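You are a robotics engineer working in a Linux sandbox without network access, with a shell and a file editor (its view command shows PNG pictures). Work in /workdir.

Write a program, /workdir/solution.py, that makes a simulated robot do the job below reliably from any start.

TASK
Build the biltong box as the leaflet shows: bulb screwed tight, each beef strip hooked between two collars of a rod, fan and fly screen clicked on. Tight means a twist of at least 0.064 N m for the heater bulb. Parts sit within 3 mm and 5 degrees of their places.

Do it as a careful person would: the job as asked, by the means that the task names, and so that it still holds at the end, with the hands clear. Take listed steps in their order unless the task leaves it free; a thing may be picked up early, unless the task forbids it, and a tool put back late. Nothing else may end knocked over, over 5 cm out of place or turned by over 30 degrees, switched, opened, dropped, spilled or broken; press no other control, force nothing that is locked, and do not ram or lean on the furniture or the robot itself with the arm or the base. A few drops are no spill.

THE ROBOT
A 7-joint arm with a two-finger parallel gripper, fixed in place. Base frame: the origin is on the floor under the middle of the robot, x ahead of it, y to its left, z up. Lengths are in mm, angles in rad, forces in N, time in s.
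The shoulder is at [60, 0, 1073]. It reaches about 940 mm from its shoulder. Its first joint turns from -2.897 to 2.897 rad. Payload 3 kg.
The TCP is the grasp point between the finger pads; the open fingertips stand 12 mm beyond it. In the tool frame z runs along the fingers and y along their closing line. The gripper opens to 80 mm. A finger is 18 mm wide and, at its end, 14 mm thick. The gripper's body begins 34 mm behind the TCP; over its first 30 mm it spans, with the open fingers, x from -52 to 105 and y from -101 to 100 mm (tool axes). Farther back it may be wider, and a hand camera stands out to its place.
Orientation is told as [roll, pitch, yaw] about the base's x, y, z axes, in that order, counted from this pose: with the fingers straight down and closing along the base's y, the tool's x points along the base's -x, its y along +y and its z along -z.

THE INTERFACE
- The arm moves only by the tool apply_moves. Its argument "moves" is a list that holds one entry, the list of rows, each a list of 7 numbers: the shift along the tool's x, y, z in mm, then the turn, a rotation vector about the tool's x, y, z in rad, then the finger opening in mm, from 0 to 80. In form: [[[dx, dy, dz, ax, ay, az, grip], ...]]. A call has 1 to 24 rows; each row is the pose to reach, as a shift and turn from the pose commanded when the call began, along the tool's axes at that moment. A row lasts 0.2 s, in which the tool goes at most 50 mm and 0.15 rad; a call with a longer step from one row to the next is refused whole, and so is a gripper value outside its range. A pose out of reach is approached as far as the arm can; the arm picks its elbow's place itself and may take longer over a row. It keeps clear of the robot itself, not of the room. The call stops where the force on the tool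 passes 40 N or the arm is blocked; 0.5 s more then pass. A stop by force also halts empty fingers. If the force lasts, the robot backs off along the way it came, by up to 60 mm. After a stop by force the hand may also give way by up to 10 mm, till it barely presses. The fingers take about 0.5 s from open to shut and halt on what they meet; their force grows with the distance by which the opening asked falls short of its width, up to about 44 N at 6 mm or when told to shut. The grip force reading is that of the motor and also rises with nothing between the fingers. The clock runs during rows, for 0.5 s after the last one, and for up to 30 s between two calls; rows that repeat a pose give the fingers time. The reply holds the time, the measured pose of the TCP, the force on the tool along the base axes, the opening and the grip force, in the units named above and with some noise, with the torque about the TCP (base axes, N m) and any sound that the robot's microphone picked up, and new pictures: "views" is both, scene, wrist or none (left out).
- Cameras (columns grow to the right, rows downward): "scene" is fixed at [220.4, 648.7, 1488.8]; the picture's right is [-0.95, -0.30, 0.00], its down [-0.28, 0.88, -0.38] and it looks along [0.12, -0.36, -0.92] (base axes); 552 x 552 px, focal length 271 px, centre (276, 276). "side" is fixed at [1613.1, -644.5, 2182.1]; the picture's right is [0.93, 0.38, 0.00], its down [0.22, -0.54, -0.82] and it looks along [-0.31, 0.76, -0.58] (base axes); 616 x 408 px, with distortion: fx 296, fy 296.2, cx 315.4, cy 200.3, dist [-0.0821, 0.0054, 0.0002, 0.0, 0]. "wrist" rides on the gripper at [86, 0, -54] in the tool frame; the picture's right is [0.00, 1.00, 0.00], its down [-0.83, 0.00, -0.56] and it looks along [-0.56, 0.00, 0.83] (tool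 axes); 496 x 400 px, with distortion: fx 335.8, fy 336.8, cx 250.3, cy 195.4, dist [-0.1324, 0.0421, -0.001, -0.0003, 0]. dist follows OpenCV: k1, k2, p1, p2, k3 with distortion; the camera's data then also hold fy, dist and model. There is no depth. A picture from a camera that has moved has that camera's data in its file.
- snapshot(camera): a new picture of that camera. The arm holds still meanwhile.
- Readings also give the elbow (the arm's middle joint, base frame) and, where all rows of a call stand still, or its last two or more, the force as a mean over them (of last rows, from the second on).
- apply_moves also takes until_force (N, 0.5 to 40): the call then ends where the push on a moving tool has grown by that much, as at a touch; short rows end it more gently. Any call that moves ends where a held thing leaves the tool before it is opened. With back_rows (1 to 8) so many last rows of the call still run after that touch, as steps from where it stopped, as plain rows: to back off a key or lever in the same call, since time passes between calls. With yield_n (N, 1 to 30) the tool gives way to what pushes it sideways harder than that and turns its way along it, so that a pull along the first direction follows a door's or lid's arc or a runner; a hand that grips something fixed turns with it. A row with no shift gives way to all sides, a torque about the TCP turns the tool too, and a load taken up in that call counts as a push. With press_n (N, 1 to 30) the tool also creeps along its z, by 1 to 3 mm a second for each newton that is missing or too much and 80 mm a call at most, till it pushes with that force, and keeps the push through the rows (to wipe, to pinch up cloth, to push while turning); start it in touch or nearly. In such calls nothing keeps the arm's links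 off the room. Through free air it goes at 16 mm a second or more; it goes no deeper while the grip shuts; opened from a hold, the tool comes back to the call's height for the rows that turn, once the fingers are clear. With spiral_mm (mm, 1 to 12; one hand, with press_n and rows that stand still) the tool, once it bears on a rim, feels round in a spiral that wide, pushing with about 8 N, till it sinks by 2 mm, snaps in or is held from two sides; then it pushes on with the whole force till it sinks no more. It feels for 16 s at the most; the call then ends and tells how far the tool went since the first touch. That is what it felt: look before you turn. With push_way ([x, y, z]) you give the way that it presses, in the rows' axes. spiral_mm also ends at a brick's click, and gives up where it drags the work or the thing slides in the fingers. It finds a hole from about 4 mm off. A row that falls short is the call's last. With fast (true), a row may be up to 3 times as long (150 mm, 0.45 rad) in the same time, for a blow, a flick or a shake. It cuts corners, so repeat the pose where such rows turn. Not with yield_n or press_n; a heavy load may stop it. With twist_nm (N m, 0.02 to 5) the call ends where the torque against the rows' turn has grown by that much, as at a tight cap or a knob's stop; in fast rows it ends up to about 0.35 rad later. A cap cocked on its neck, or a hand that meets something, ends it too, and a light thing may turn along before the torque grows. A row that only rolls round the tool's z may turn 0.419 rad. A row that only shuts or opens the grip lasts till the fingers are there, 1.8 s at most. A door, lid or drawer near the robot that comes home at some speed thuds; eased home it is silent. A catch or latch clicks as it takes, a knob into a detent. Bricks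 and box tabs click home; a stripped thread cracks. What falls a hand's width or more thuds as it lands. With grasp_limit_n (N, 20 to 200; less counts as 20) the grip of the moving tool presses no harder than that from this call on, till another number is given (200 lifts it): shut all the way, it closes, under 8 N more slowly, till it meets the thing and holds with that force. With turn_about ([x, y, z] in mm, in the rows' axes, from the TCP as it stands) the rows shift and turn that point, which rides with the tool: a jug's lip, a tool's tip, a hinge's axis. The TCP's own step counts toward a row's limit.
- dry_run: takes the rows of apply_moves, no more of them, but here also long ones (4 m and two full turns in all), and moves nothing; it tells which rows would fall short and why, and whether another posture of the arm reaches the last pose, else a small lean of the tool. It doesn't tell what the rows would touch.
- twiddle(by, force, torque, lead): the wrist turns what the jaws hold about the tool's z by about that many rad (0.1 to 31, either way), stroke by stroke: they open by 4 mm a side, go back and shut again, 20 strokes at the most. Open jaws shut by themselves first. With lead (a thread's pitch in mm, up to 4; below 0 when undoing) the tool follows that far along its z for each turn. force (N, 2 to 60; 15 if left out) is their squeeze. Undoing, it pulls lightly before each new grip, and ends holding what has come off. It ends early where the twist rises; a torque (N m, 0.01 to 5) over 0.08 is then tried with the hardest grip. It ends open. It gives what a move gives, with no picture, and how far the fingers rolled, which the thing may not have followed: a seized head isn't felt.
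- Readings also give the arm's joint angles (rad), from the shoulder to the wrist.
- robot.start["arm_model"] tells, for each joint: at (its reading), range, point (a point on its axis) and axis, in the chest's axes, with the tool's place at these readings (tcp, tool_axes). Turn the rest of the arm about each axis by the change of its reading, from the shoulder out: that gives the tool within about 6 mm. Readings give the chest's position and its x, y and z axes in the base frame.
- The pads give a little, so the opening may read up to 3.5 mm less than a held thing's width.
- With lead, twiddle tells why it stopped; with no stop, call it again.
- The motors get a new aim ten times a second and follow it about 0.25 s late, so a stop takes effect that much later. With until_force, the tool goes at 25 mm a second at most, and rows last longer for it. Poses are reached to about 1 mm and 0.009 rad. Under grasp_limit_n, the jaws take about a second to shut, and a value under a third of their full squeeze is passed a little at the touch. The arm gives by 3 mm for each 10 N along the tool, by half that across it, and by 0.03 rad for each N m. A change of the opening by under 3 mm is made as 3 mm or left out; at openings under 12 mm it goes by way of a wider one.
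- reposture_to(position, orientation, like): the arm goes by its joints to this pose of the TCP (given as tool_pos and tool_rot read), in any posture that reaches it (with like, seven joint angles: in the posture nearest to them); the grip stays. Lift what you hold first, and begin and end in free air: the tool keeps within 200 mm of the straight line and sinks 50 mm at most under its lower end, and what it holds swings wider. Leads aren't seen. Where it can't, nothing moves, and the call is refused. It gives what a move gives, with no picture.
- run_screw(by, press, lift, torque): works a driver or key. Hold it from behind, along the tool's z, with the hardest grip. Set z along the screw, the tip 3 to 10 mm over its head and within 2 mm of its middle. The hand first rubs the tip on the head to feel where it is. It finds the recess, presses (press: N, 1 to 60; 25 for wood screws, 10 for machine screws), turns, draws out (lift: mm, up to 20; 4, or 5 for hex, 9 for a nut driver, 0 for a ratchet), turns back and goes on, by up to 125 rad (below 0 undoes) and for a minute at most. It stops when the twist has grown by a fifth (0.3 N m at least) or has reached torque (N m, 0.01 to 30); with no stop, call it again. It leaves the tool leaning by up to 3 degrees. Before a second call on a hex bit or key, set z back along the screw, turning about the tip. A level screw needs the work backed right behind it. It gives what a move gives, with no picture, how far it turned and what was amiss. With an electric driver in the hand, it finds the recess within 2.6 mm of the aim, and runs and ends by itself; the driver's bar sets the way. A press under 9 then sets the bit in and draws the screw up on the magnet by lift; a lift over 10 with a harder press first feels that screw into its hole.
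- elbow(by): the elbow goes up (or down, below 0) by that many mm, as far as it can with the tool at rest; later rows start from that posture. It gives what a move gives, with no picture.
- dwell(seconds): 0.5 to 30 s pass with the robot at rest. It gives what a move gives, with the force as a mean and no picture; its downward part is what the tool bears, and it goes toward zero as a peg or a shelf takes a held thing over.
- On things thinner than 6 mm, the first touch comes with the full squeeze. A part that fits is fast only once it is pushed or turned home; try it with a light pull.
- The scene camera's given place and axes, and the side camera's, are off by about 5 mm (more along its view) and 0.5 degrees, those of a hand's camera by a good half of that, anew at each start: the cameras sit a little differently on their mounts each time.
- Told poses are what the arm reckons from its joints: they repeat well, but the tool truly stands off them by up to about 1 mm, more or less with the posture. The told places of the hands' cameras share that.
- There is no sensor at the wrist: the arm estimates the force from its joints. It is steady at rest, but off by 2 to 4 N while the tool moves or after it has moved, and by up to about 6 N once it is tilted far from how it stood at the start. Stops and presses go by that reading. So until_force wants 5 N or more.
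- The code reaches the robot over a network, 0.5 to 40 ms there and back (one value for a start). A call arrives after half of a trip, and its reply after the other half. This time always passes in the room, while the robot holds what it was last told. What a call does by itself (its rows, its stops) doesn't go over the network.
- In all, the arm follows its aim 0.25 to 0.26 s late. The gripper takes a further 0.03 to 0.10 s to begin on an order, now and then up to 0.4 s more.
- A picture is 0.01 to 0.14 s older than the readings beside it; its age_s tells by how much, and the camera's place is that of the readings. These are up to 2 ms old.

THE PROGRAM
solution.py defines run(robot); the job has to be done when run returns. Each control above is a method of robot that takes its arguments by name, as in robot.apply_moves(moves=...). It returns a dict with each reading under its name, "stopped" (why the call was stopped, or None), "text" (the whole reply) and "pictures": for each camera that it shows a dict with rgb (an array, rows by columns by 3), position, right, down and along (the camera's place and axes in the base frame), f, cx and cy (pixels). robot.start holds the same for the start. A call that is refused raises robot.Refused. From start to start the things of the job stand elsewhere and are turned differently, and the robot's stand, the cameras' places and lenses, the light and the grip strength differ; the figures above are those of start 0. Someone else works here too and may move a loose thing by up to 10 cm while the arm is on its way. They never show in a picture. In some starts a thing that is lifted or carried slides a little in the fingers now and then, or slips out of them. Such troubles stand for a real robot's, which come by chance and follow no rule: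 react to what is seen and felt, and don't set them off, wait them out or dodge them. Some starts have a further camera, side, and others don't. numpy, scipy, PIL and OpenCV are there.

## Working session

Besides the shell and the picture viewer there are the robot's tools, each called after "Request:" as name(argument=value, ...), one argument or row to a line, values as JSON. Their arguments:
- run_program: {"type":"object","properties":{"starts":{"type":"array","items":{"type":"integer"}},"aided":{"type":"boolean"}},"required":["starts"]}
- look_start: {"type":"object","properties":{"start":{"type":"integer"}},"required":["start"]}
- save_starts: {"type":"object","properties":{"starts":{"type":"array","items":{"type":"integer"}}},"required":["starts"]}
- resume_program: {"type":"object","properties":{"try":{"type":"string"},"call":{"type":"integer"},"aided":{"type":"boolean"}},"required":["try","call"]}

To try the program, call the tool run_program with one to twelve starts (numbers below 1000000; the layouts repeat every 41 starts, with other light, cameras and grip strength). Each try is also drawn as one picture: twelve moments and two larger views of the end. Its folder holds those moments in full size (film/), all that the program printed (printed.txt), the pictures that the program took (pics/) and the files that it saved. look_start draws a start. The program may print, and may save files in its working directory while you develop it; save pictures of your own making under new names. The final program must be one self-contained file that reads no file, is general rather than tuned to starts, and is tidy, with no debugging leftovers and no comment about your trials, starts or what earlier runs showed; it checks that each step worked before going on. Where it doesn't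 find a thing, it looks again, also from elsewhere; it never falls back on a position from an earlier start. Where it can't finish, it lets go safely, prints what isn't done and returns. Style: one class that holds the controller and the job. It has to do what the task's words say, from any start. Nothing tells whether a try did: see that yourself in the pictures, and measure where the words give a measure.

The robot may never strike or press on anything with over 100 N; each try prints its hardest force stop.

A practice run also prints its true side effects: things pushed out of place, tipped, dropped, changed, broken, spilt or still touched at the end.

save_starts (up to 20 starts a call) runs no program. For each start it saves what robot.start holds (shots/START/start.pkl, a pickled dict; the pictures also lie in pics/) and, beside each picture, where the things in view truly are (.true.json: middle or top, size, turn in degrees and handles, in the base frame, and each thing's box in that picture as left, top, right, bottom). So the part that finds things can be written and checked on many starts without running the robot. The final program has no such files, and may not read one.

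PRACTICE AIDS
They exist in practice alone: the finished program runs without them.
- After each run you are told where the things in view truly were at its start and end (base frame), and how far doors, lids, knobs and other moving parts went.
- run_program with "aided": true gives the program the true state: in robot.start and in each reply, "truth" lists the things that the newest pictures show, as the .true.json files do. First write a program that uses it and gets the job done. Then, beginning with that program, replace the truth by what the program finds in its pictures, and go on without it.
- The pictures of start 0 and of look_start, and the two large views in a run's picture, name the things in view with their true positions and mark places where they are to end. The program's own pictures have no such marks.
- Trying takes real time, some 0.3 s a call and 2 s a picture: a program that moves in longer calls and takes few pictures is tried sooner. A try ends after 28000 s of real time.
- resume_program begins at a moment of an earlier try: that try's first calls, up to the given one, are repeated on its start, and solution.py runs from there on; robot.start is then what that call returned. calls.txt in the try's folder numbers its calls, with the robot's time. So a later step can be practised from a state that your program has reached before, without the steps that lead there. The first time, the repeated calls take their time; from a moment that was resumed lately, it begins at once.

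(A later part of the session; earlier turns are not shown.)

```bash
cd /workdir; cat src/50_find.py
```

```text
    # ------------------------------------------------------------------ finding things

    def polar(self, azimuth, radius, height=0.0):
        return np.r_[self.shoulder[:2] + radius * np.array([np.cos(azimuth), np.sin(azimuth)]), self.table + height]

    def on_table(self, where):
        """The pose, set level on the table."""
        return pose([*where[:2, 3], self.table], Z * yaw_of(where))

    def distance(self, where):
        return np.linalg.norm(where[:2, 3] - self.shoulder[:2])

    def refit(self, name, where, views, free=None, reach=8.0):
        """A thing's pose near where it was thought to be, and the share of its edges that were seen."""
        shape = self.shapes[name]
        free = free or (30, 30, 0, 0, 0, 0.5 * (shape["period"] > 0))
        guesses = [where] + [where @ pose(side * PITCHES[name]) for side in (1, -1) if name in PITCHES]
        if reach > 4:
            guesses.append(self.fit(shape, self.fit(shape, where, views, free, 24)[0], views, free, 14)[0])
        found, share = max((self.fit(shape, guess, views, free, reach) for guess in guesses), key=lambda pair: pair[1])
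        if reach > 4 or share > ENOUGH[name] - 0.2: self.trace(name, share, found)
        return found, share

    def spot(self, name, views, centre, radius, heights=(0,), free=None, leeway=0.0):
        """All poses round a point at which the pictures show a thing of this kind, the best first."""
        fits = [self.refit(name, guess, views, free, 8 if free else 4) for height in heights
                for guess in self.candidates(self.shapes[name], views, np.r_[centre[:2], self.table + height], radius,
                                             5 if name == "frame" and radius > 200 else 2.5)]
        found = []
        for where, share in sorted(fits, key=lambda pair: -pair[1]):
            socket = name == "bulb" and apart(where, self.place["frame"]) < 10 and where[2, 3] < self.table + 10
            sunken = where[2, 3] < self.table - (25 if name == "frame" else 14)
            if share >= ENOUGH[name] - leeway and not (socket or sunken) and all(apart(where, other) > 20 for other in found):
                found.append(where)
        return found

    def find_frame(self):
        """Sweeps the table for the frame and calibrates the camera on it. Gives the far and the close pictures."""
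        first, views = self.azimuth(self.tool[:3, 3]), []
        for turn, radius in ((0, 600), (30, 600), (-30, 600), (60, 600), (-60, 600), (0, 760), (0, 430), (-95, 600)):
            azimuth = np.clip(first + turn * DEG, -85 * DEG, 85 * DEG)
            views += self.look(self.polar(azimuth, radius), 660, azimuth, 68 * DEG)
            found = self.spot("frame", views[-2:], self.polar(azimuth, radius), 480, free=(30, 30, 10, 0.02, 0.02, 0.5))
            if found:
                break
        else:
            raise Trouble("the frame was not found")
        where, close = self.on_table(found[0]), []
        middle = carry(where, 112 * Z)
        for heading, distance, slope in ((0, 400, 50), (0, 360, 80), (85, 360, 72), (170, 380, 75), (-80, 360, 72),
                                         (-40, 380, 55)):
            close += self.look(middle, distance, self.azimuth(middle) + heading * DEG, slope * DEG)
        for reach in (24, 12, 5):
            where, share = self.fit(self.shapes["frame"], where, close, (30, 30, 0.3, 0, 0, 0.5), reach, calibrate=True)
        self.trace("calibrated", share, self.camera_fix, where)
        if share < 0.75:
            self.camera_fix = np.zeros(6)
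            raise Trouble("the camera could not be calibrated on the frame")
        self.place["frame"] = where
        return views, close

    def redness(self, where, views):
        """How clearly the pictures show the red switch where a frame with this pose would have it."""
        patch = carry(where, [(x, -83, z) for x in (64, 67, 70, 73, 76) for z in (9, 12, 15)])
        best = 0.0
        for view in views:
            if carry(inverse(where), view["told"][:3, 3])[1] < -100:
                red, green, _ = np.median(self.sample(view["rgb"], self.project(view, patch)), axis=0)
                best = max(best, (red - green) / (red + green + 30))
        return best

    def face_front(self, views):
        """Turns the frame's pose so that its -y side is the one with the switch."""
        both = either_way(self.place["frame"])
        for side in sorted(both, key=lambda p: self.redness(p, views)):
            reds = [self.redness(p, views) for p in both]
            if max(reds) > 0.55 and 0.1 < min(reds) < max(reds) - 0.2:
                break
            views = views + self.look(carry(side, (70, -83, 10)), 330, yaw_of(side) + 90 * DEG, 60 * DEG)
        reds = [self.redness(p, views) for p in both]
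        self.trace("red", np.array(reds))
        if max(reds) < max(0.4, min(reds) + 0.1):
            raise Trouble("the front of the frame was not found")
        self.place["frame"] = both[int(np.argmax(reds))]

    def overview(self, shift_by=0.0):
        """Pictures of the table round the frame."""
        frame, views = self.place["frame"], []
        for turn, farther in ((-32, -20), (-18, -110), (0, -130), (30, -40), (20, 120)):
            azimuth = min(self.azimuth(frame[:3, 3]) + (turn + shift_by) * DEG, 88 * DEG)
            views += self.look(self.polar(azimuth, self.distance(frame) + farther, 40), 470, azimuth, 66 * DEG)
        return views

    def note(self, name, found):
        """Keeps the place of a thing, and that of its holder."""
        where = found[0]
        if name in self.place and self.shapes[name]["period"] == np.pi:
            where = max(either_way(where), key=lambda p: p[:3, 0] @ self.place[name][:3, 0])
        elif name == "stand":
            where = max(either_way(where), key=lambda p: self.distance(p @ shift(x=1)))
        if name == "bulb":
            self.place.setdefault("holder", where)
        if name == "rod" and (len(found) > len(self.spare_rods) or "cradle" not in self.place):
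            cradle = self.place["cradle"] = pose(np.mean(found, axis=0)[:3, 3], where[:3, :3])
            where, *others = sorted(found, key=lambda rod: -apart(rod, self.place["frame"]))
            self.spare_rods = [inverse(cradle) @ rod for rod in others]
        self.place[name] = where

    def survey(self):
        """Finds the frame and all the parts."""
        far, close = self.find_frame()
        self.face_front(far + close)
        self.left["frame"], self.homes["frame"] = self.place["frame"], [self.place["frame"]]
        views = far + self.overview()
        names = ("bulb", "plate", "rack", "rod", "stand", "lid", "fan", "screen")
        for name in names:
            found = self.spot(name, views, self.place["frame"][:3, 3], 480)
            if found:
                self.note(name, found)
        for name in names:
            if name not in self.place:
                self.search(name)

    def search(self, name):
        """Looks for a thing round its last place, where it may also lie on something, then all over the table."""
        last, views = self.place.get(name), []
        flat = [0.0] + [6.7 - ROD_HEIGHT] * (name == "rod")
        for turns in [(-25, 30), (80, -75)] * (last is not None):
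            middle, raised = carry(last, np.mean(self.bulk[name], axis=(0, 1))), last[2, 3] - self.table
            for turn in turns:
                views += self.look(middle, 400, self.azimuth(middle) + turn * DEG, 70 * DEG)
            found = self.spot(name, views, middle, 170, flat + [raised] * bool(raised > 5))
            if not found and name in WATCHED:
                found = self.spot(name, views, middle, 170, (0, 12, 26, 50, 78), (30, 30, 12, 0.15, 0.15, 0.3))
            if found:
                return self.note(name, found)
        for turn, leeway in ((0, 0.04), (14, 0.09), (-14, 0.14)):
            found = self.spot(name, self.overview(turn), self.place["frame"][:3, 3], 520, flat, leeway=leeway)
            if found:
                return self.note(name, found)
        raise Trouble(f"the {name} was not found")

    def meat_in(self, view, hanging):
        """Where a picture is as red as beef, apart from the frame's switch and the strips that hang at these poses."""
        view = dict(view, free=view["free"].copy())
        self.blind(view, carry(self.place["frame"], skin((56, -86, 0), (84, -78, 22), 500)))
        for where in hanging:
            self.blind(view, carry(where, skin((-17, -12, 24), (17, 12, 108), 500)))
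        return is_beef(view["rgb"]) * view["free"]

    def red_lumps(self, views, middle, hanging):
        """The middle and the axis of each red lump round a point, and the views that show it; the best seen first."""
        grid = np.stack(np.meshgrid(*(np.arange(-240, 241, 4) + at for at in middle[:2]),
                                    np.arange(4, 260, 4) + self.table), axis=-1)
        votes = [self.sample(self.meat_in(view, hanging), self.project(view, grid.reshape(len(grid), -1, 3)),
                             cv2.INTER_NEAREST).reshape(grid.shape[:3]) for view in views]
        lumps = []
        for least in range(len(views), 1, -1):
            labels = ndimage.label(sum(votes) >= least)[0]
            sizes = np.bincount(labels[labels > 0], minlength=1)
            for label in np.argsort(-sizes)[:min(6, np.sum(sizes > 70))]:
                cloud = grid[labels == label]
                centre = cloud.mean(axis=0)
                clear = [view for view, vote in zip(views, votes) if vote[labels == label].mean() > 0.7]
                if len(clear) > 1 and self.beyond_things(centre) < 120:
                    lumps.append((centre, np.linalg.svd(cloud - centre, full_matrices=False)[2][0], clear))
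        return lumps

    def colours_along(self, poses, heights, views):
        """The colours that the views show at these heights of strips at these poses."""
        points = np.array([carry(where, np.outer(heights, Z)) for where in poses])
        return np.array([self.sample(view["rgb"], self.project(view, points)) for view in views])

    def whiteness(self, poses, views):
        """For each pose of a strip, how much of its tab is seen white."""
        tab = self.colours_along(poses, (130, 136, 141, 146), views)
        return np.mean(tab.min(axis=3) > 0.52 * tab.max(axis=3) + 5, axis=(0, 2))

    def colour_match(self, poses, views):
        """For each pose of a strip, how well the colours of its meat and its tab are seen there."""
        redness = is_beef(self.colours_along(poses, (34, 45, 58, 72, 86), views)).mean(axis=(0, 2))
        sunken = [carry(where, (34 * Z, 146 * Z))[:, 2].min() < self.table - 2 for where in poses]
        return np.where(sunken, 0.0, redness * self.whiteness(poses, views))

    def fit_strip(self, centre, axis, views):
        """The pose of the strip whose meat is this lump, and the share of its edges seen; 0 if the colours are wrong."""
        def best(guesses, reach):
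            fits = [self.fit(self.shapes["strip"], guess, views, (5, 5, 6, 0.1, 0.1, 0.3), reach, pivot=shift(z=80))
                    for guess in guesses]
            right = self.colour_match([where for where, _ in fits], views) > 0.3
            return max(((where, share * ok) for (where, share), ok in zip(fits, right)), key=lambda pair: pair[1])

        side, tilts = unit(np.cross(axis, (0.01, 0.02, 1))), np.linspace(-0.24, 0.24, 9)
        lines = np.array([pose(centre, np.c_[side, np.cross(up, side), up]) @ pose(turn=(a, b, 0)) @ shift(z=-middle)
                          for up in (axis, -axis) for a in tilts for b in tilts for middle in range(50, 83, 4)])
        matches = self.colour_match(lines, views)
        top = lines[matches.argmax()]
        good = lines[(matches >= 0.9 * matches.max()) & (lines[:, :3, 2] @ top[:3, 2] > 0)]
        tabs = good[:, :3, 3] + 141 * good[:, :3, 2]
        where = good[np.linalg.norm(tabs - tabs.mean(axis=0), axis=1).argmin()]
        where, share = best([where @ spin(Z, roll * DEG) for roll in range(0, 360, 30)], 8)
        for _ in range(2):
            where, share = best([where @ pose(along * Z, Z * roll * DEG)
                                 for along in (0, 6, -6) for roll in (0, 25, -25, 180)], 8)
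        return where, share

    def look_round(self, point, distance, turns):
        return [view for turn in turns for view in self.look(point, distance, self.azimuth(point) + turn * DEG, 63 * DEG)]

    def open_sides(self, point):
        """Up to five turns from the arm's plane at which nothing stands between the camera and a point."""
        def sight(turn):
            return carry(pose(point, Z * (self.azimuth(point) + turn * DEG)), np.outer(range(30, 300, 6), (-0.45, 0, 0.89)))

        turns = sorted(range(-100, 201, 20), key=lambda turn: -min(5.0, self.gap(sight(turn))))
        clear = sorted(turn for k, turn in enumerate(turns) if k < 5 or self.gap(sight(turn)) >= 5)
        return [clear[k] for k in np.linspace(0, len(clear) - 1, 5).round().astype(int)]

    def caught_hook(self, views, hanging):
        """The pose of a hook that has caught on a rod, apart from those that hang at these poses; or None."""
        spots = [self.place["frame"] @ shift(x, *seat[1:3, 3]) for seat in STRIP_SEATS[::2] for x in range(-84, 85, 3)]
        spots = [spot for spot in spots if all(apart(spot, other) > 9 for other in hanging)]
        fits = [self.fit(self.shapes["hook"], way, views, (3, 2, 3, 0.04, 0.02, 0.05), 5)
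                for k in np.argsort(-self.whiteness(spots, views))[:8] for way in either_way(spots[k])]
        where, share = max((fit for fit in fits if all(apart(fit[0], other) > 5 for other in hanging)),
                           key=lambda fit: fit[1], default=(None, 0.0))
        self.trace("caught", share, where)
        return where if share > 0.45 else None

    def find_strip(self, index):
        """The pose of a strip that has fallen, in whatever way it lies."""
        frame, stand = self.place["frame"], self.place["stand"]
        hanging = [frame @ seat for seat in STRIP_SEATS[:index]] + [stand @ peg for peg in self.pegs[index + 1:]]
        middles = [self.fallen, carry(stand, 40 * Z), carry(frame, 100 * Z), carry(self.place["lid"], 40 * Z)]
        best, found, tried = ENOUGH["strip"], None, []
        for middle in middles[self.fallen is None:]:
            for rough, *_ in self.red_lumps(self.look_round(middle, 450, (-80, -25, 30, 100, 170)), middle, hanging)[:5]:
                if any(np.linalg.norm(rough - other) < 70 for other in tried):
                    continue
                tried.append(rough)
                for centre, axis, views in self.red_lumps(self.look_round(rough, 300, self.open_sides(rough)), rough, hanging)[:3]:
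                    where, share = self.fit_strip(centre, axis, views)
                    self.trace("strip", len(views), np.array([share]), carry(where, 88 * Z), where[:3, :3].T.ravel())
                    if share > best and all(apart(where, other) > 12 or where[2, 2] < 0.99 for other in hanging):
                        best, found = share, where
                    if best > 0.55:
                        return found
        if found is None:
            found = self.caught_hook(self.look_round(carry(frame, 200 * Z), 220, (-60, 0, 60, 150)), hanging)
        if found is None:
            raise Trouble("the strip was not found")
        return found

    def confirm(self, name):
        """Takes a picture to check a thing's place. False if it had to be corrected by much."""
        where = self.place[name]
        seen, share = self.refit(name, where, [self.picture()])
        if share < ENOUGH[name]:
            self.search(name)
            return False
        self.place[name] = seen
        return apart(seen, where) < 6

    def locate(self, name, heading, back=60.0, height=330.0):
        """Looks down on a thing with the hand upright, and gives its pose."""
        for attempt in range(4):
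            self.travel(self.raised(hand(carry(self.place[name], (height + 25 * attempt) * Z), heading) @ shift(x=back)))
            if self.confirm(name):
                return self.place[name]
        raise Trouble(f"the {name} could not be located")

    def locate_frame(self):
        self.grip = 80.0
        return self.locate("frame", self.azimuth(self.place["frame"][:3, 3]))

    def locate_lid(self):
        return self.locate("lid", self.azimuth(self.place["lid"][:3, 3]), 0.0, 260.0)
```

```bash
cd /workdir; cat src/60_hand.py src/65_fallen.py
```

```text
    # ------------------------------------------------------------------ taking and letting go

    def hover(self, tool, height):
        return self.within_reach(shift(z=height) @ tool)

    def heading(self, tool):
        return self.azimuth(tool[:3, 3]) + self.twist(tool)[0]

    def holding_at(self, where):
        """The tool pose that puts the load at a pose."""
        return where @ inverse(self.held)

    def height_over(self, where):
        return (inverse(where) @ self.tool @ self.held)[2, 3]

    def tips_over_table(self, tool, opening):
        return carry(tool, skin((-9, -opening / 2 - 14, 0), (9, opening / 2 + 14, 12), 500))[:, 2].min() - self.table

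    def grasp(self, name, where, grasp, wider=0.0):
        """Comes down on a thing and shuts the fingers. False, with the fingers open, if they missed it."""
        opening, least, most = np.add(JAWS[name], (wider, 0, 0))
        target = where @ grasp
        self.jaws(opening)
        low = shift(z=max(0.0, 1.5 - self.tips_over_table(target, opening))) @ target
        if not self.feel(low):
            self.trace("missed", name, self.tool[2,3]-low[2,3], self.reply["stopped"])
            if np.linalg.norm((self.tool - low)[:3, 3]) > 4.5:
                return False
            self.go(shift(z=max(0.0, self.tool[2, 3] - low[2, 3]) + 1) @ low)
        if not least - 4 < self.jaws(0, grasp_limit_n=SQUEEZES.get(name, 200)) < most + 1.5:
            self.trace("missed", name, self.reply["opening"])
            self.jaws(opening)
            return False
        miss = inverse(target) @ self.tool
        self.load, self.held = name, inverse(grasp @ pose(miss[:3, 3] * [1, 0, 1], rotvec(miss) * Y))
        if self.shapes[name]["period"] == 0:
            self.held = self.held @ spin(Z, yaw_of(inverse(self.held) @ pose(turn=FINGERS_DOWN)))
        self.origin = self.aim @ self.held
        self.place.pop(name, None)
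        self.st("took", name)
        return True

    def take(self, name, grasps):
        """Takes hold of a thing on the table."""
        for attempt in range(6):
            if name not in self.place or self.best_grasp(name, self.place[name], grasps, JAWS[name][0])[1] is None:
                self.search(name)
            grasp = self.choose(name, self.place[name], grasps, JAWS[name][0])
            self.grip = 80.0
            self.travel(self.hover(self.place[name] @ grasp, 130 + 10 * attempt))
            if self.confirm(name):
                if self.grasp(name, self.place[name], grasp):
                    return
                grasps = [(cost + 6 * (other is grasp), other) for cost, other in grasps]
                self.go(self.hover(self.aim, 130), step=25)
        raise Trouble(f"the {name} could not be picked up")

    def lift(self):
        self.go(self.hover(self.aim, 40), step=12)

    def bring(self, seats, opening, **view):
        """Carries the load over the frame, looks at both, and gives the seat that suits."""
        grasp = inverse(self.held)
        seat = self.best_seat(self.load, seats, grasp, opening)[1]
        if seat is not None:
            frame = self.locate("frame", self.heading(self.place["frame"] @ seat @ grasp), **view)
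            if not self.disturbed("frame") or self.best_seat(self.load, [seat], grasp, opening)[0] < REGRASP:
                self.goal = frame @ seat
                return self.goal
        raise Trouble(f"there is no room to put the {self.load} in")

    def come_over(self, where):
        """Carries the load to a pose from above, the last of the way by feel."""
        tool = self.holding_at(where)
        self.travel(self.hover(tool, np.clip(self.raised(tool)[2, 3] - tool[2, 3], 0, 25)))
        if self.load in WATCHED:
            self.picture()
        self.feel(self.holding_at(where))

    def stir(self, where, half, sway, along, depth=1.5):
        """Stirs the load, which meets a rim at this pose and is twice half long, so that it drops in."""
        path = []
        for k in range(41):
            one, other, lengthwise = sway * np.sin(2 * np.pi * k / np.array([8.0, 5.7, 13.3]))
            path.append(where @ pose((along * lengthwise, (one + other) / 2, 1 - (1 + depth) * k / 40),
                                     Z * (one - other) / half / 2))
        self.move(*map(self.holding_at, path + [where @ shift(z=-depth)]))

    def lower_into(self, seat, slack, half):
        """Lowers the load till it rests within slack of its seat, stirring it in where it meets a rim."""
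        for attempt in range(4):
            if self.feel(self.holding_at(seat @ shift(z=-8)), 7, 3):
                break
            height = self.height_over(seat)
            self.st("seat", attempt, height)
            if height < slack:
                return
            if attempt < 3:
                self.stir(seat @ shift(z=height), half, 2.0 + attempt, 1.6 + 0.7 * attempt)
        raise Trouble(f"the {self.load} did not go into its seat")

    def slide_down(self, seat, depth):
        """Feeds the held panel into grooves of this depth and lets it down to their bottom."""
        mouth = seat @ shift(z=depth)
        self.feel(self.holding_at(mouth @ shift(z=6)))
        for attempt in range(6):
            if self.feel(self.holding_at(mouth @ shift(z=-14)), 6, 2):
                break
            height = self.height_over(mouth)
            self.st("mouth", attempt, height)
            self.stir(mouth @ shift(z=height), self.bulk[self.load][0][1][0], 2.2 + 0.4 * attempt, 0.7 + 0.5 * attempt)
        else:
            raise Trouble(f"the {self.load} panel did not enter its grooves")
        for _ in range(3):
            if self.feel(self.holding_at(seat @ shift(z=12)), 12):
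                break
            self.st("down", self.height_over(seat))
        touched = not self.feel(self.holding_at(seat @ shift(z=-8)), 8, 2)
        self.st("bottom", self.height_over(seat))
        if not touched or self.height_over(seat) > 32:
            raise Trouble(f"the {self.load} panel did not come to the bottom of its grooves")

    def way_out_of_rack(self):
        """The poses that lift the held panel out of the rack, leaning it toward the robot where the reach needs that."""
        path, lean = [], 0.0
        for rise in (33, *range(50, 251, 20)):
            for _ in range(40):
                tool = self.holding_at(self.origin @ spin(X, lean, 212 * Z) @ shift(z=rise))
                if self.stretch(tool) <= STRETCH or rise <= 33:
                    break
                lean += DEG
            path.append(tool)
        return path

    def hook_on(self, seat, slack):
        """Hangs the held strip over a rod or the stand's bar, within slack of its seat."""
        for way in UNHOOK[::-1]:
            if not self.feel(self.holding_at(seat @ way), 7, 10 if way is UNHOOK[-1] else 4):
                self.st("hook on", way)
        touched = not self.feel(self.holding_at(seat @ shift(z=-7)), 6, 2)
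        self.st("hung", self.height_over(seat))
        if not touched or self.height_over(seat) > slack:
            self.unhook(seat)
            raise Trouble("the hook did not catch")

    def unhook(self, where):
        for way in UNHOOK:
            if not self.feel(self.holding_at(where @ way), 8, 4):
                self.st("unhook", way)

    def unload(self):
        """Notes that the load has left the fingers, and where it is likely to lie. Gives its name."""
        name, last, self.load = self.load, self.tool @ self.held, None
        middle = np.mean(self.bulk[name][0], axis=0)
        if self.goal is not None and apart(self.goal, last) < 30:
            self.place[name] = self.goal
        elif apart(self.origin, last) < 30:
            self.place[name] = pose(carry(self.origin, middle), Z * yaw_of(self.origin)) @ pose(-middle)
        else:
            self.place[name] = self.on_table(last)
        return name

    def release(self, opening):
        """Lets go and draws the fingers out."""
        self.unload()
        self.jaws(opening)
        self.go(self.within_reach(self.aim @ shift(z=-45)), step=15)

    def set_down(self, where):
        """Lets the load down at a pose till it rests there, and lets go."""
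        self.come_over(shift(z=30) @ where)
        self.feel(self.holding_at(shift(z=-8) @ where), 7, 3)
        self.release(min(JAWS[self.load][0], self.reply["opening"] + 14))

    def put_back(self):
        """Returns the load to where it was taken from."""
        self.feel(self.raised(self.aim), 20)
        name, self.goal = self.load, None
        if name == "hook":
            self.come_over(self.origin @ UNHOOK[-1])
            self.hook_on(self.origin, 6.0)
        elif HOLDERS.get(name) == "rack":
            way = self.way_out_of_rack()[:1:-1]
            self.travel(way[0])
            self.go(*way)
            self.slide_down(self.origin, 30)
        else:
            return self.set_down(self.origin)
        self.release(min(JAWS[name][0], self.reply["opening"] + 14))

    def clear_hand(self):
        """Puts down what the hand holds, at worst on whatever is below it, and rises."""
        if self.load:
            with contextlib.suppress(Trouble, self.robot.Refused):
                self.put_back()
        if self.load:
            with contextlib.suppress(Trouble, self.robot.Refused):
                self.feel(shift(z=self.table - self.aim[2, 3]) @ self.aim, 7)
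                self.release(JAWS[self.load][0])
        self.feel(self.raised(self.aim), 20)

    def sits(self, name):
        """Whether the thing that has just left the hand is seen at its goal."""
        if self.goal is None or self.place.get(name) is not self.goal:
            return False
        self.grip = 80.0
        self.go(self.hover(self.aim, 60))
        views, middle = [self.picture()], carry(self.goal, np.mean(self.bulk[name][0], axis=0))
        for turn in (None, 0.0, 1.0):
            if turn is not None:
                views = self.look(middle, 300, self.azimuth(middle) + turn, 72 * DEG)
            found, share = self.fit(self.shapes[name], self.goal, views, (2, 2, 2, 0.02, 0.02, 0.03), 6)
            self.trace("sits", name, share, inverse(self.goal) @ found)
            if share > SEATED[name] and np.linalg.norm(carry(found @ inverse(self.goal), middle) - middle) < 4.5:
                del self.place[name]
                return True
        return False

    def built_in(self, name, low, high):
        """Notes that a box in or on a thing is now filled."""
        self.shapes[name] = dict(self.shapes[name], solids=np.vstack([self.shapes[name]["solids"], [(low, high)]]))
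        self.bulk[name] = self.bulk[name] + [(low, high)]

    # ------------------------------------------------------------------ picking up a fallen strip

    def leaning_strain(self, tool, opening, without=(), steepest=-0.5):
        """The strain of a pose in which the hand may lean far; it has to keep off the table and the joints' stops."""
        if tool[2, 2] > steepest or self.tips_over_table(tool, opening) < -5:
            return np.inf
        strain = self.strain(tool, opening, without, 33)
        joints = self.joints_for(tool) if strain < np.inf else None
        if joints is None:
            return np.inf
        slack = np.abs(self.joint_range - joints[:, None])[4:].min()
        return strain + 30 * (1 + tool[2, 2]) + 300 * max(0.0, 0.35 - slack)

    def strip_grasp(self, where, grasps, opening, then=lambda grasp: 0.0):
        """The cost of the best of these grasps on a strip at this pose, with that of what follows, and that grasp."""
        self.place["strip"] = where
        costs = [cost + self.leaning_strain(where @ grasp, opening, ("strip",)) if cost < np.inf else cost
                 for cost, grasp in grasps]
        del self.place["strip"]
        return self.cheapest(zip(costs, (grasp for _, grasp in grasps)), then)

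    def meat_grasp(self, where, then):
        """The best way to take a strip by its meat, which the fingers may have to turn as they shut.

        Gives its cost, the strip's pose when turned, the grasp, and how much wider the fingers must open for that.
        """
        best, margin = (np.inf, where, None, 0.0), min(self.gap(carry(where, STRIP_POINTS)), 2.0) - 1.5
        for turn, (height, grasps) in itertools.product((0, 25, -25, 50, -50), MEAT_GRASPS.items()):
            turned, wider = spin(Z, turn * DEG, carry(where, height * Z)) @ where, 0.55 * abs(turn)
            if (turn == 0 or best[0] == np.inf) and self.gap(carry(turned, STRIP_POINTS)) > margin:
                cost, grasp = self.strip_grasp(turned, grasps, JAWS["strip"][0] + wider, then)
                best = min(best, (cost + wider, turned, grasp, wider), key=lambda way: way[0])
        return best

    def pick_strip(self, name, where, grasp, wider=0.0):
        """Takes a fallen strip and frees it from what it hangs on or leans on."""
        self.grip = JAWS[name][0] + wider
        tool = where @ grasp
        back = self.within_reach(shift(z=25) @ tool @ shift(z=-30))
        self.travel(back)
        self.feel(tool @ shift(z=-12), 8)
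        if not self.grasp(name, where, grasp, wider):
            raise Trouble("the fallen strip could not be picked up")
        crook = carry(inverse(self.place["stand"]) @ where, 125 * Z)
        if np.hypot(crook[1], crook[2] - 125) < 6 or where[2, 2] > 0.96 and where[2, 3] > self.table + 50:
            self.unhook(self.origin)
        else:
            self.feel(back)

    def draw_strip_out(self, where, trouble):
        """Draws a lying strip out into the open with the fingertips on top of it. False if there is no room for that."""
        points = carry(where, STRIP_POINTS)
        margin = min(self.gap(points), 2.0) - 1.5
        touches = [(cost + 30 * (height > 100), pose(carry(where, height * Z)) @ touch)
                   for height in (45, 66, 87, 140) for cost, touch in round_grasps(17, 56)]
        touches = [(cost + self.leaning_strain(touch, 0), touch) for cost, touch in touches]
        touches = sorted((pair for pair in touches if pair[0] < np.inf), key=lambda pair: pair[0])[:25]
        options = []
        for angle, length in itertools.product(np.arange(16) * np.pi / 8, (40, 70) * bool(touches)):
            way = length * np.array([np.cos(angle), np.sin(angle), 0])
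            if all(self.gap(points + share * way) > margin for share in (0.2, 0.5, 0.8)):
                cost = trouble(pose(way) @ where) + 2 * self.crowding(pose(way) @ where)
                options += [(cost + extra, (touch, pose(way) @ touch)) for extra, touch in touches]
        stroke = self.cheapest(options, lambda ends: self.strain(ends[1], 0) + self.strain(between(*ends, 0.5), 0))[1]
        if stroke is None:
            return False
        start, end = stroke
        self.trace("draw", start, end)
        self.grip = 0.0
        self.travel(self.hover(start, 40))
        self.feel(shift(z=6) @ start, 5)
        self.feel(shift(z=-12) @ start, 5, 2)
        self.move(end @ inverse(start) @ self.aim, step=4, press_n=6, push_way=(-self.aim[2, :3]).tolist())
        self.st("drawn")
        self.resync()
        return True

    def crowding(self, where):
        """How much nearer than is handy a strip's meat is to the frame, to the stand and to what lies beyond the parts."""
        meat = carry(where, 66 * Z)
        room = [np.linalg.norm(np.maximum(np.abs(carry(inverse(self.place[name]), meat)[:2]) - half, 0))
                for name, half in (("frame", (110, 80)), ("stand", (122, 12)))]
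        return max(0.0, 110 - room[0]) + 0.5 * max(0.0, 60 - room[1]) + max(0.0, self.beyond_things(meat) - 10)

    def rests_on_lid(self):
        """Poses in which a strip lies flat on the lid with its tab over the edge."""
        rims = [shift(110, y) for y in (55, -55)] + [pose((x, 80, 0), Z * np.pi / 2) for x in (-80, -55, 55, 80)]
        return [side @ rim @ pose(28 * Z, Y * np.pi / 2) @ pose(-118 * Z, Z * np.pi / 2)
                for side in either_way(self.place["lid"]) for rim in rims]

    def best_rest(self, rests, grasp):
        """The cost of laying a strip that is held like this at one of the (cost, pose) rests, and the pose for that."""
        rolls = [spin(Z, k * np.pi / 6) for k in range(12)]
        roll = min(rolls, key=lambda roll: (roll @ grasp)[1, 2])
        return self.cheapest([(cost, rest @ roll) for cost, rest in rests],
                             lambda rest: self.leaning_strain(rest @ grasp, 36, ("lid",)))

    def best_peg(self, peg, grasp):
        return self.cheapest([(0.0, way) for way in either_way(self.place["stand"] @ peg)],
                             lambda way: self.leaning_strain(way @ grasp, 16, ("stand",), -0.4))

    def rehang_strip(self, index):
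        """Finds a strip that has fallen and hangs it back on the stand. True if it hangs in its seat after all."""
        peg = shift(x=max(37 * index - 110, -84))
        for name in self.place.keys() & {"hook", "strip"}:
            self.fallen = np.r_[self.place.pop(name)[:2, 3], self.table + 40]
        tab_grasps = [(cost + self.best_peg(peg, grasp)[0], grasp) for cost, grasp in TAB_GRASPS]
        by_tab = partial(self.strip_grasp, grasps=tab_grasps, opening=JAWS["hook"][0])
        costs = [by_tab(rest)[0] for rest in self.rests_on_lid()]
        by_meat = partial(self.meat_grasp, then=lambda grasp: self.best_rest(zip(costs, self.rests_on_lid()), grasp)[0])
        for _ in range(6):
            self.grip = 80.0
            where = self.find_strip(index)
            self.fallen = carry(where, 88 * Z)
            astray = np.linalg.norm(self.fallen - carry(self.place["frame"] @ STRIP_SEATS[index], 88 * Z))
            if astray < 5 and where[2, 2] > 0.98:
                return True
            if (grasp := by_tab(where)[1]) is not None:
                self.trace("by tab", by_tab(where)[0], grasp)
                self.pick_strip("hook", where, grasp)
                self.pegs[index], self.origin = peg, self.best_peg(peg, grasp)[1]
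                self.put_back()
                self.set_frame_right()
                return False
            _, turned, grasp, wider = by_meat(where)
            if grasp is not None:
                self.trace("by meat", _, wider, grasp)
                self.locate_lid()
                self.pick_strip("strip", turned, grasp, wider)
                least, rest = self.best_rest(zip(costs, self.rests_on_lid()), grasp)
                if rest is None:
                    raise Trouble("there is no room to lay the strip down")
                self.trace("lay", least, carry(rest, 88 * Z), rest[:3, 2])
                self.set_down(rest)
                self.fallen = carry(rest, 88 * Z)
                del self.place["strip"]
            elif where[2, 2] > 0.45 or not self.draw_strip_out(where, lambda spot: min(by_meat(spot)[0], 200.0)):
                if not self.slide_frame(lambda frame: 4 * self.crowding(where)):
                    break
        raise Trouble("the fallen strip is out of reach")
```

```bash
cd /workdir; cat src/70_job.py src/90_tmp.py; cat exp_d.py; cat S SS mk.sh; cat ed.py
```

```text
    # ------------------------------------------------------------------ the steps of the leaflet

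    def set_bulb(self):
        self.take("bulb", GRASPS["bulb"])
        self.lift()
        seat = self.bring(BULB_SEATS, 36)
        self.come_over(seat @ shift(z=135))
        self.feel(self.holding_at(seat @ shift(z=25)), 15)
        self.picture()
        self.lower_into(seat, 8, 200)
        self.release(36)
        return self.sits("bulb")

    def tighten_bulb(self):
        """Screws the bulb down in strokes short enough for the hand to stay clear of the posts."""
        grasp = hand(47.5 * Z)
        seat = min(BULB_SEATS, key=lambda s: abs(self.twist(self.place["frame"] @ s @ grasp)[0]))
        home = self.locate("frame", self.heading(self.place["frame"] @ seat @ grasp)) @ seat @ grasp
        self.grip = 36.0
        self.travel(self.hover(home, 135))
        if not self.feel(home, 15):
            raise Trouble("the hand met something on its way to the bulb")
        stops = 0
        for _ in range(60):
            self.go(home @ spin(Z, -0.3))
            self.reply = self.robot.twiddle(by=0.58, force=15, torque=0.078, lead=2.5)
            self.resync()
            self.st("tw")
            self.grip = max(34.0, self.reply["opening"])
            stops = stops + 1 if "twist" in (self.reply["stopped"] or "") else 0
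            if stops == 3 or self.reply["stopped"] and not stops:
                break
        self.go(home)
        self.jaws(44)
        self.feel(self.hover(home, 45), 15)
        self.goal = self.place["bulb"] = home @ inverse(grasp) @ shift(z=-6.5)
        return self.sits("bulb") and stops == 3

    def right_plate(self):
        """Rests the plate on the lid's ring to take it anew with the hand upright."""
        upright = hand(17.5 * Z, yaw_of(inverse(self.held) @ pose(turn=FINGERS_DOWN)))
        lid = self.locate_lid()
        rest = min((lid @ pose(28 * Z, Z * k * np.pi / 6) for k in range(12)),
                   key=lambda where: self.strain(where @ upright, 22) + self.strain(self.holding_at(where), 22))
        self.come_over(rest @ shift(z=35))
        self.lower_into(rest, 6, 83)
        self.origin = rest
        self.unload()
        self.jaws(22)
        self.go(shift(z=4) @ self.aim, rest @ shift(z=4) @ upright)
        if not self.grasp("plate", rest, upright):
            raise Trouble("the plate could not be taken anew")
        self.lift()

    def slide_frame(self, trouble, **options):
        """Slides the frame to where it gives less trouble, if that is worth it. False if it is left where it is."""
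        frame = self.locate_frame()
        goal = self.plan_shove("frame", trouble, **options)[1]
        if goal is not None:
            handles = [(part, frame @ seat) for part, seat in self.handles]
            usable = [h for h in handles if self.best_grasp(*h, GRASPS[h[0]], JAWS[h[0]][0], ("frame",))[0] < 40]
            self.shove("frame", goal, *(usable + handles[-1:])[0])
        return goal is not None

    def clear_plate(self):
        """Slides the frame aside if its posts leave no room to take the plate."""
        self.slide_frame(lambda frame: self.best_grasp("plate", self.place["plate"], GRASPS["plate"], 22)[0]
                         + self.best_seat("plate", either_way(PLATE_SEAT), hand(17.5 * Z, np.pi / 2), 22)[0])

    def frame_trouble(self, frame):
        """How hard it is to get at the seats of panels and strips, and at the rods, with the frame at this pose."""
        if any(self.stretch(frame @ seat @ hand((147 + ENTRIES["hook"]) * Z)) > STRETCH for seat in STRIP_SEATS):
            return np.inf
        total = 2 * max(0.0, 430 - self.span("frame", frame)[0])
        for kind, _, side in PANELS:
            if total < np.inf:
                total += self.cheapest(GRASPS[kind], lambda g: self.best_seat(kind, either_way(side), g, 16)[0])[0]
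        return total

    def set_frame_right(self):
        """Slides the frame to where its seats are within reach, if it has to."""
        for _ in range(3):
            if not self.slide_frame(self.frame_trouble):
                break
        return self.frame_trouble(self.place["frame"]) < np.inf

    def lay_plate(self):
        seats = either_way(PLATE_SEAT)
        self.clear_plate()
        self.take("plate", GRASPS["plate"])
        self.lift()
        if self.best_seat("plate", seats, inverse(self.held), 22)[0] > REGRASP:
            self.right_plate()
        seat = self.bring(seats, 22, back=20.0, height=420.0)
        self.come_over(seat @ shift(z=160))
        self.feel(self.holding_at(seat @ shift(z=14)), 15)
        self.lower_into(seat, 4.5, 83)
        self.release(22)
        self.handles = [("plate", PLATE_SEAT), self.handles[-1]]
        return self.sits("plate")

    def locate_panel(self, name, slot):
        """The pose of a panel in the rack."""
        self.grip = 80.0
        for _ in range(3):
            rack = self.place["rack"]
            top = carry(rack, (0, slot, 170))
            views = self.look(top, 300, yaw_of(rack) + 90 * DEG, 55 * DEG)
            views += self.look(top, 230, self.azimuth(top) + wrap(yaw_of(rack) - self.azimuth(top), np.pi), 65 * DEG)
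            seen, share = self.refit("rack", rack, views)
            if share < ENOUGH["rack"]:
                self.search("rack")
                continue
            self.place["rack"] = seen
            for along in (0, 7, -7):
                guesses = (seen @ shift(along, slot) @ spin(X, lean, 12 * Z) for lean in (0, -0.03, 0.03))
                where, share = max((self.refit(name, guess, views, (10, 2, 0, 0.03, 0, 0.02)) for guess in guesses),
                                   key=lambda pair: pair[1])
                if share >= ENOUGH[name]:
                    return where
        raise Trouble(f"the {name} panel was not found")

    def panel_ways(self, kind, where, grasps):
        """The costs of taking a panel straight to its seat, and by way of the rack's nearest slot."""
        where = self.on_table(where) @ SAG
        straight = self.best_grasp(kind, where, grasps, 18)[0]
        if straight < REGRASP:
            return straight, np.inf
        nearest = self.best_grasp(kind, self.place["rack"] @ shift(y=NEAR_SLOT) @ SAG, grasps, 18)[0]
        return straight, REGRASP + nearest + self.best_grasp(kind, where, GRASPS[kind], 18)[0]

    def rack_trouble(self, panels, grasps, rack):
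        """How hard it is to get at these panels with the rack at this pose."""
        total = 0.0
        for (kind, slot, _), options in sorted(zip(panels, grasps), key=lambda pair: -pair[0][1]):
            if total < np.inf:
                total += min(self.panel_ways(kind, rack @ shift(y=slot), options))
        return total

    def clear_way_for_rack(self, trouble):
        """Slides the lid aside if it stands where the rack is badly needed. Gives the pose for the rack, or None."""
        least, goal = self.plan_shove("rack", trouble)
        ideal, wanted = self.plan_shove("rack", trouble, ("lid",)) if least > 70 else (least, goal)
        if ideal < least - 25 and wanted is not None:
            swept = self.footprint("rack", wanted, between(self.place["rack"], wanted, 0.5))
            lid = self.locate_lid()
            aside = self.plan_shove("lid", lambda _: 10 * max(0.0, 8 - self.gap(swept, self.place.keys() - {"lid"})))[1]
            if aside is not None:
                self.shove("lid", aside, "lid", lid)
                goal = self.plan_shove("rack", trouble)[1]
        return goal

    def ease_out(self, slot):
        """Starts the held panel out of its slot, leaning toward the rack's middle so that it cannot jam there."""
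        start, bearing = self.aim, self.force[2]
        self.origin = self.on_table(self.origin) @ spin(X, 0.015 * np.sign(slot), 12 * Z)
        self.go(*(self.holding_at(self.origin @ shift(z=rise)) for rise in (2, 4, 22)), step=6)
        self.trace("weight", self.force[2] - bearing)
        if self.force[2] < bearing - 5:
            views = [self.picture()]
            stayed, lifted = (self.fit(self.shapes["rack"], shift(z=rise) @ self.place["rack"], views,
                                       (5, 5, 2, 0.03, 0, 0.03), 8)[1] for rise in (0, 22))
            self.trace("eased", stayed, lifted)
            if lifted > stayed:
                self.feel(start, 12, 3)
                self.release(18)
                raise Trouble("the rack came up with the panel")

    def take_panel(self, index):
        """Draws a panel out of the rack, which is first slid within reach. False if it must be taken anew."""
        (name, slot, _), *rest = panels = self.panels[index:]
        self.place.pop(name, None)
        self.stock_rack(panels)
        grasps = [self.seated(kind, either_way(side), 16) for kind, _, side in panels]
        for chances in (2, 1, 0):
            where = self.locate_panel(name, slot)
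            goal = self.clear_way_for_rack(partial(self.rack_trouble, panels, grasps)) if chances else None
            if goal is None:
                break
            self.shove("rack", goal, name, where)
        straight, detour = self.panel_ways(name, where, grasps[0])
        grasp = self.choose(name, self.on_table(where) @ SAG, grasps[0] if straight <= detour else GRASPS[name], 18)
        self.travel(shift(z=33) @ where @ grasp)
        if not self.grasp(name, where, grasp):
            raise Trouble(f"the {name} panel could not be picked up")
        self.stock_rack(rest)
        self.ease_out(slot)
        way, self.origin = self.way_out_of_rack(), self.place["rack"] @ shift(y=slot)
        self.go(*way)
        return straight <= detour

    def slide_in_panel(self, index):
        name, _, side = self.panels[index]
        if not self.take_panel(index):
            self.origin, self.panels[index] = self.place["rack"] @ shift(y=NEAR_SLOT), (name, NEAR_SLOT, side)
            self.put_back()
            self.take_panel(index)
        seat = self.bring(either_way(side), 14, back=70.0)
        self.travel(self.hover(self.holding_at(seat), 228))
        self.slide_down(seat, 200)
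        self.release(16)
        if name == "white":
            self.handles = [(name, side)]
        return self.sits(name)

    def stock_rack(self, panels):
        """Notes which panels stand in the rack."""
        self.shapes["rack"] = rack_model(panels)
        self.bulk["rack"] = rack_bulk(panels)

    def lay_rod(self, seat):
        seats = either_way(seat)
        if "rod" not in self.place and self.spare_rods:
            self.place["rod"] = self.place["cradle"] @ self.spare_rods.pop(0)
        self.take("rod", GRASPS["rod"])
        handle = inverse(self.place["cradle"]) @ self.aim
        goal = self.plan_shove("cradle", lambda cradle: self.strain(cradle @ handle, 12, ("cradle",)) + sum(
            self.best_grasp("rod", cradle @ rod, GRASPS["rod"], 20)[0] for rod in self.spare_rods))[1]
        if goal is not None:
            self.drag("cradle", goal)
            self.origin = self.aim @ self.held
        self.lift()
        rolled = [self.held @ spin(X, roll * DEG, ROD_HEIGHT * Z) for roll in range(-36, 37, 3)]
        held = self.cheapest([(abs(held[1, 2]) / DEG * 0.5, held) for held in rolled],
                             lambda held: self.best_seat("rod", seats, inverse(held), 16)[0])[1]
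        if held is None:
            notch = max((self.place["cradle"] @ shift(y=y) for y in (36, -36)), key=partial(apart, self.place["frame"]))
            self.origin = pose(notch[:3, 3], self.origin[:3, :3])
            raise Trouble("the rod has to be taken anew where there is more room")
        self.origin, self.held = self.holding_at(self.origin) @ held, held
        seat = self.bring(seats, 16)
        self.come_over(seat @ shift(z=42))
        self.stir(seat @ shift(z=37.5), 99, 1.7, 1.0, 6.0)
        self.lower_into(seat, 7, 99)
        self.release(16)
        return self.sits("rod")

    def hang_strip(self, index):
        seats, free = [STRIP_SEATS[index]], (6, 3, 0.5, 0.05, 0.02, 0.05)
        self.bulk["stand"] = BULK["stand"][:-1] + [carry(peg, box) for peg in self.pegs[index + 1:] for box in BULK["hook"]]
        self.grip = 80.0
        for again in (False, True):
            if again:
                self.search("stand")
            where = self.place["stand"] @ self.pegs[index]
            views = self.look(carry(where, 130 * Z), 200, yaw_of(where) - 60 * DEG, 50 * DEG)
            where, share = max((self.refit("hook", way, views, free) for way in either_way(where)), key=lambda pair: pair[1])
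            if share >= ENOUGH["hook"]:
                break
        else:
            return self.rehang_strip(index)
        self.place.pop("hook", None)
        grasps = self.seated("hook", seats, 20)
        grasp = self.choose("hook", where, grasps, 24)
        self.travel(self.within_reach(where @ grasp @ shift(z=-60)))
        where = self.refit("hook", where, views + [self.picture()], free)[0]
        self.go(self.within_reach(where @ grasp @ shift(z=-60)))
        if not self.grasp("hook", where, grasp):
            raise Trouble("the strip could not be picked up")
        self.unhook(self.origin)
        seat = self.bring(seats, 20)
        self.come_over(seat @ shift(y=15, z=ENTRIES["hook"]))
        self.hook_on(seat, 3.5)
        self.release(20)
        return self.sits("hook")

    def put_on_lid(self):
        self.locate_frame()
        seats = either_way(shift(z=216))
        self.take("lid", self.seated("lid", seats, 66))
        self.lift()
        seat = self.goal = self.place["frame"] @ self.best_seat("lid", seats, inverse(self.held), 66)[1]
        self.come_over(seat @ shift(z=14))
        self.lower_into(seat, 3.5, 100)
        self.release(72)
        if not self.sits("lid"):
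            return False
        self.place["lid"], self.ceiling = seat, 300.0
        return True

    def over_vent(self, height):
        """Looks at the lid and gives the pose at this height over its middle."""
        heading = self.azimuth(self.place["lid"][:3, 3])
        return pose(carry(self.locate("lid", heading, 25.0, 150.0), height * Z), Z * heading)

    def set_on_vent(self, name):
        self.take(name, GRASPS[name])
        self.lift()
        self.snaps = 0
        seat = self.goal = self.over_vent(VENT_HEIGHTS[name])
        self.come_over(seat @ shift(z=16))
        self.stir(seat @ shift(z=9), 200, 1.7, 1.0, 2.5)
        self.lower_into(seat, 5, 200)
        self.release(72)
        return self.sits(name)

    def click_home(self, name):
        """Presses on the rim of the fan or the screen with both fingertips till it snaps in."""
        self.grip = 80.0
        top = self.over_vent(VENT_HEIGHTS[name] + self.bulk[name][0][1][2])
        self.grip = JAWS[name][1] - 16
        self.travel(top @ hand(24 * Z))
        self.feel(top @ hand(6 * Z), 6, 2)
        self.st("touch", (inverse(top) @ self.tool)[2, 3] - 12)
        while not self.snaps and self.force[2] < 36 and self.aim[2, 3] > top[2, 3] - 6:
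            if not self.move(*[shift(z=-1.0) @ self.aim] * 3):
                break
        self.st("pushed", (inverse(top) @ self.tool)[2, 3] - 12)
        self.go(top @ hand(40 * Z), step=10)
        return self.snaps > 0

    # ------------------------------------------------------------------ the job

    def steps(self):
        """Each step's name, its work, the thing that it moves and the boxes that it fills in the frame or the lid."""
        def panel(index, label):
            kind, _, side = PANELS[index]
            return label, partial(self.slide_in_panel, index), kind, [("frame", carry(side, BULK[kind][0]))]

        def rod(index, seat):
            ends = [("frame", carry(way, ((101, -7, 11), (112, 7, 24)))) for way in either_way(seat)]
            return f"rod {index + 1}", partial(self.lay_rod, seat), "rod", ends

        return [("finding the parts", self.survey, None, []),
                ("the bulb", self.set_bulb, "bulb", []), ("tightening the bulb", self.tighten_bulb, None, []),
                ("the drip plate", self.lay_plate, "plate", [("frame", ((-83, -53, 24), (83, 53, 77)))]),
                ("bringing the frame within reach", self.set_frame_right, None, []),
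                panel(0, "end panel 1"), panel(1, "end panel 2"), panel(2, "the back panel"),
                *(rod(k, seat) for k, seat in enumerate(ROD_SEATS)),
                *((f"strip {k + 1}", partial(self.hang_strip, k), "hook", []) for k in range(len(STRIP_SEATS))),
                panel(3, "the front panel"), ("the lid", self.put_on_lid, "lid", []),
                ("the fan", partial(self.set_on_vent, "fan"), "fan", [("lid", ((-21, -21, 28), (21, 21, 50)))]),
                ("clicking the fan home", partial(self.click_home, "fan"), None, []),
                ("the fly screen", partial(self.set_on_vent, "screen"), "screen", []),
                ("clicking the fly screen home", partial(self.click_home, "screen"), None, [])]

    def persist(self, label, work, name, rooms):
        """Tries a step till its check shows that it worked. False if it never does."""
        self.barred = []
        for _ in range(5):
            self.goal = None
            try:
                if self.disturbed("frame"):
                    self.set_frame_right()
                done = work() is not False
            except (Trouble, self.robot.Refused) as trouble:
                print(f"{label}: {trouble}")
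                self.trace("TROUBLE", label, trouble)
                self.clear_hand()
                done = name is not None and self.sits(name)
            if done:
                for whole, corners in rooms:
                    self.built_in(whole, *np.sort(corners, axis=0))
                return True
        return False

    def build(self):
        """Does the steps in their order and says which are left if one of them cannot be done."""
        steps = self.steps()
        while steps and self.persist(*steps[0]):
            steps.pop(0)
        self.clear_hand()
        print("Not done: " + ", ".join(step[0] for step in steps) if steps else "The biltong box is built.")

    def note_reply(self): pass
    def trace(self,*a): pass
    def st(self,*a): pass
TAGS='survey bulb tight plate reach panel0 panel1 panel2 rod0 rod1 rod2 strip0 strip1 strip2 strip3 strip4 strip5 panel3 lid fan fanclick screen screenclick'.split()
def play(b,after=None,until=None,drop=lambda n:[]):
    S=list(zip(TAGS,b.steps()))
    if after: S=S[TAGS.index(after)+1:]
    try:
        for n,st in S:
            b.tag=n; b.robot.drops=drop(n)
            if b.robot.drops: b.trace('NOTE','drop',b.robot.drops)
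            if not b.persist(*st): print('GAVE UP',n); b.trace('GAVE UP'); break
            b.dump(n)
            if n==until: break
        else: print('DONE')
        b.robot.drops=[]
        b.clear_hand()
    finally: b.save()
def run(robot):
    rng=np.random.default_rng(int(robot.start['pictures']['wrist']['rgb'].sum())%100000)
    play(Dev(robot),drop=lambda n:[('hook',int(rng.integers(13,30)))] if n.startswith('strip') else [])
#!/usr/bin/env python3
# S run [start,..] : one line per step
import sys,glob,re
for d in sorted(glob.glob(f'/workdir/runs/{sys.argv[1]}*'),key=lambda d:int(d.split('start')[-1])):
    if len(sys.argv)>2 and d.split('start')[-1] not in sys.argv[2].split(','): continue
    print('==',d.split('/')[-1]); out=[]
    for l in open(d+'/log.txt'):
        m=re.match(r'\[(\d+) p(-?\d+)\] (.*)',l)
        if not m: continue
        t=m[3]; w=t.split()
        v=re.search(r'\[([^\]]*)\]',t); v=[float(x) for x in v[1].split()] if v and re.fullmatch(r'[-\d. e+]*',v[1]) else None
        if w[0]=='DUMP': print(' ',w[1]+'@'+m[1],' '.join(out)); out=[]
        elif w[0]=='chose': out.append(f'c{float(w[2]):.0f}')
        elif w[0]=='took': out.append('g'+re.search(r'op \S+ (\d+)',t)[1])
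        elif w[0]=='sits': out.append(f'sits{w[2]}({",".join(f"{x:.0f}" for x in v)})p{m[2]}')
        elif w[0] in('seat','mouth'): out.append(f'{w[0]}{float(w[2]):.1f}')
        elif w[0] in('bottom','down','hung','touch'): out.append(f'{w[0]}{float(w[1]):.1f}')
        elif w[0]=='pushed': out.append(f'pushed{float(w[1]):.1f}/{v[2]:.0f}N')
        elif w[0]=='held':
            if abs(float(w[4]))>1.6 or abs(float(w[5]))>2.3 or float(w[3])<0.4: out.append(f'HELD({w[2]},{w[3]},{w[4]},{w[5]})p{m[2]}')
        elif w[0]=='shove':
            if v and any(v) or 'yaw' not in t or abs(float(re.search(r'yaw (\S+)',t)[1]))>1: out.append('SHOVE '+w[1]+' '+w[2]+str(v)+(re.search(r'yaw (\S+)',t) or [0,''])[1])
        elif w[0]=='tw':
            if 'stopped' in t: out.append('tw'+re.search(r'rolled: (\S+)',t)[1])
        elif w[0] in('missed','TROUBLE','GAVE','NOTE','unhook','hook') and not (w[0]=='hook' and w[1]!='on'): out.append(f'<{m[1]} p{m[2]} '+t.replace('stopped in ','').replace('; the commanded pose is now the measured one','')[:85].strip()+'>')
        elif w[0]=='strip': out.append(f'FOUND{w[1]}v{max(v):.2f}'+re.findall(r'\[[^\]]*\]',t)[1].replace(' ',',').replace(',,',',')+'up'+t.split()[-1].strip(']')+f'p{m[2]}')
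        elif w[0] in('draw','lay','by'): out.append(w[0].upper()+(w[1]+w[2]+('w'+w[3] if w[1]=='meat' else '') if w[0]=='by' else w[1] if w[0]=='lay' else ''))
        elif w[0]=='eased': out.append(f'eased{w[1]}/{w[2]}')
        elif w[0]=='ELBOW': out.append(f'E{float(w[1]):.0f}' if w[1][0]!='[' else 'E')
        elif w[0]=='weight': out.append(f'w{float(w[1]):.0f}')
        elif w[0]=='calibrated': out.append('cal'+w[1])
        elif w[0]=='red': out.append('red'+str(v))
    if out: print('  ...',' '.join(out))
#!/bin/bash
./S "$@" | sed -E 's/<[0-9]+ p[0-9]+ NOTE (DROPPED|drop)[^>]*>//g; s/TROUBLE strip . the hook slipped out of the fingers/SLIP/g; s/ E[0-9]+//g; s/HELD\([^)]*\)p[0-9]+ ?//g; s/\.[0-9]+,/,/g' | grep -E "==|<|\.\.\." | cut -c1-${W:-1000}
#!/bin/bash
# mk.sh RUNDIR TAG UNTIL [python line]
cd /workdir
cat full.py > exp_r.py
cat >> exp_r.py <<F
def run(robot):
    b=resume(robot,'$1/state_$2_*')
    $4
    play(b,after='$2',until='$3')
F
./build.sh exp_r.py; ls runs/$1 | grep "state_$2_"
def sub(f,a,b,n=1):
    f='/workdir/src/'+f; s=open(f).read(); assert s.count(a)>=1,(f,a); open(f,'w').write(s.replace(a,b) if n==0 else s.replace(a,b,n))
def cut(f,a,b,new):
    f='/workdir/src/'+f; s=open(f).read(); i=s.index(a); j=len(s) if b is None else s.index(b,i); open(f,'w').write(s[:i]+new+s[j:])
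```

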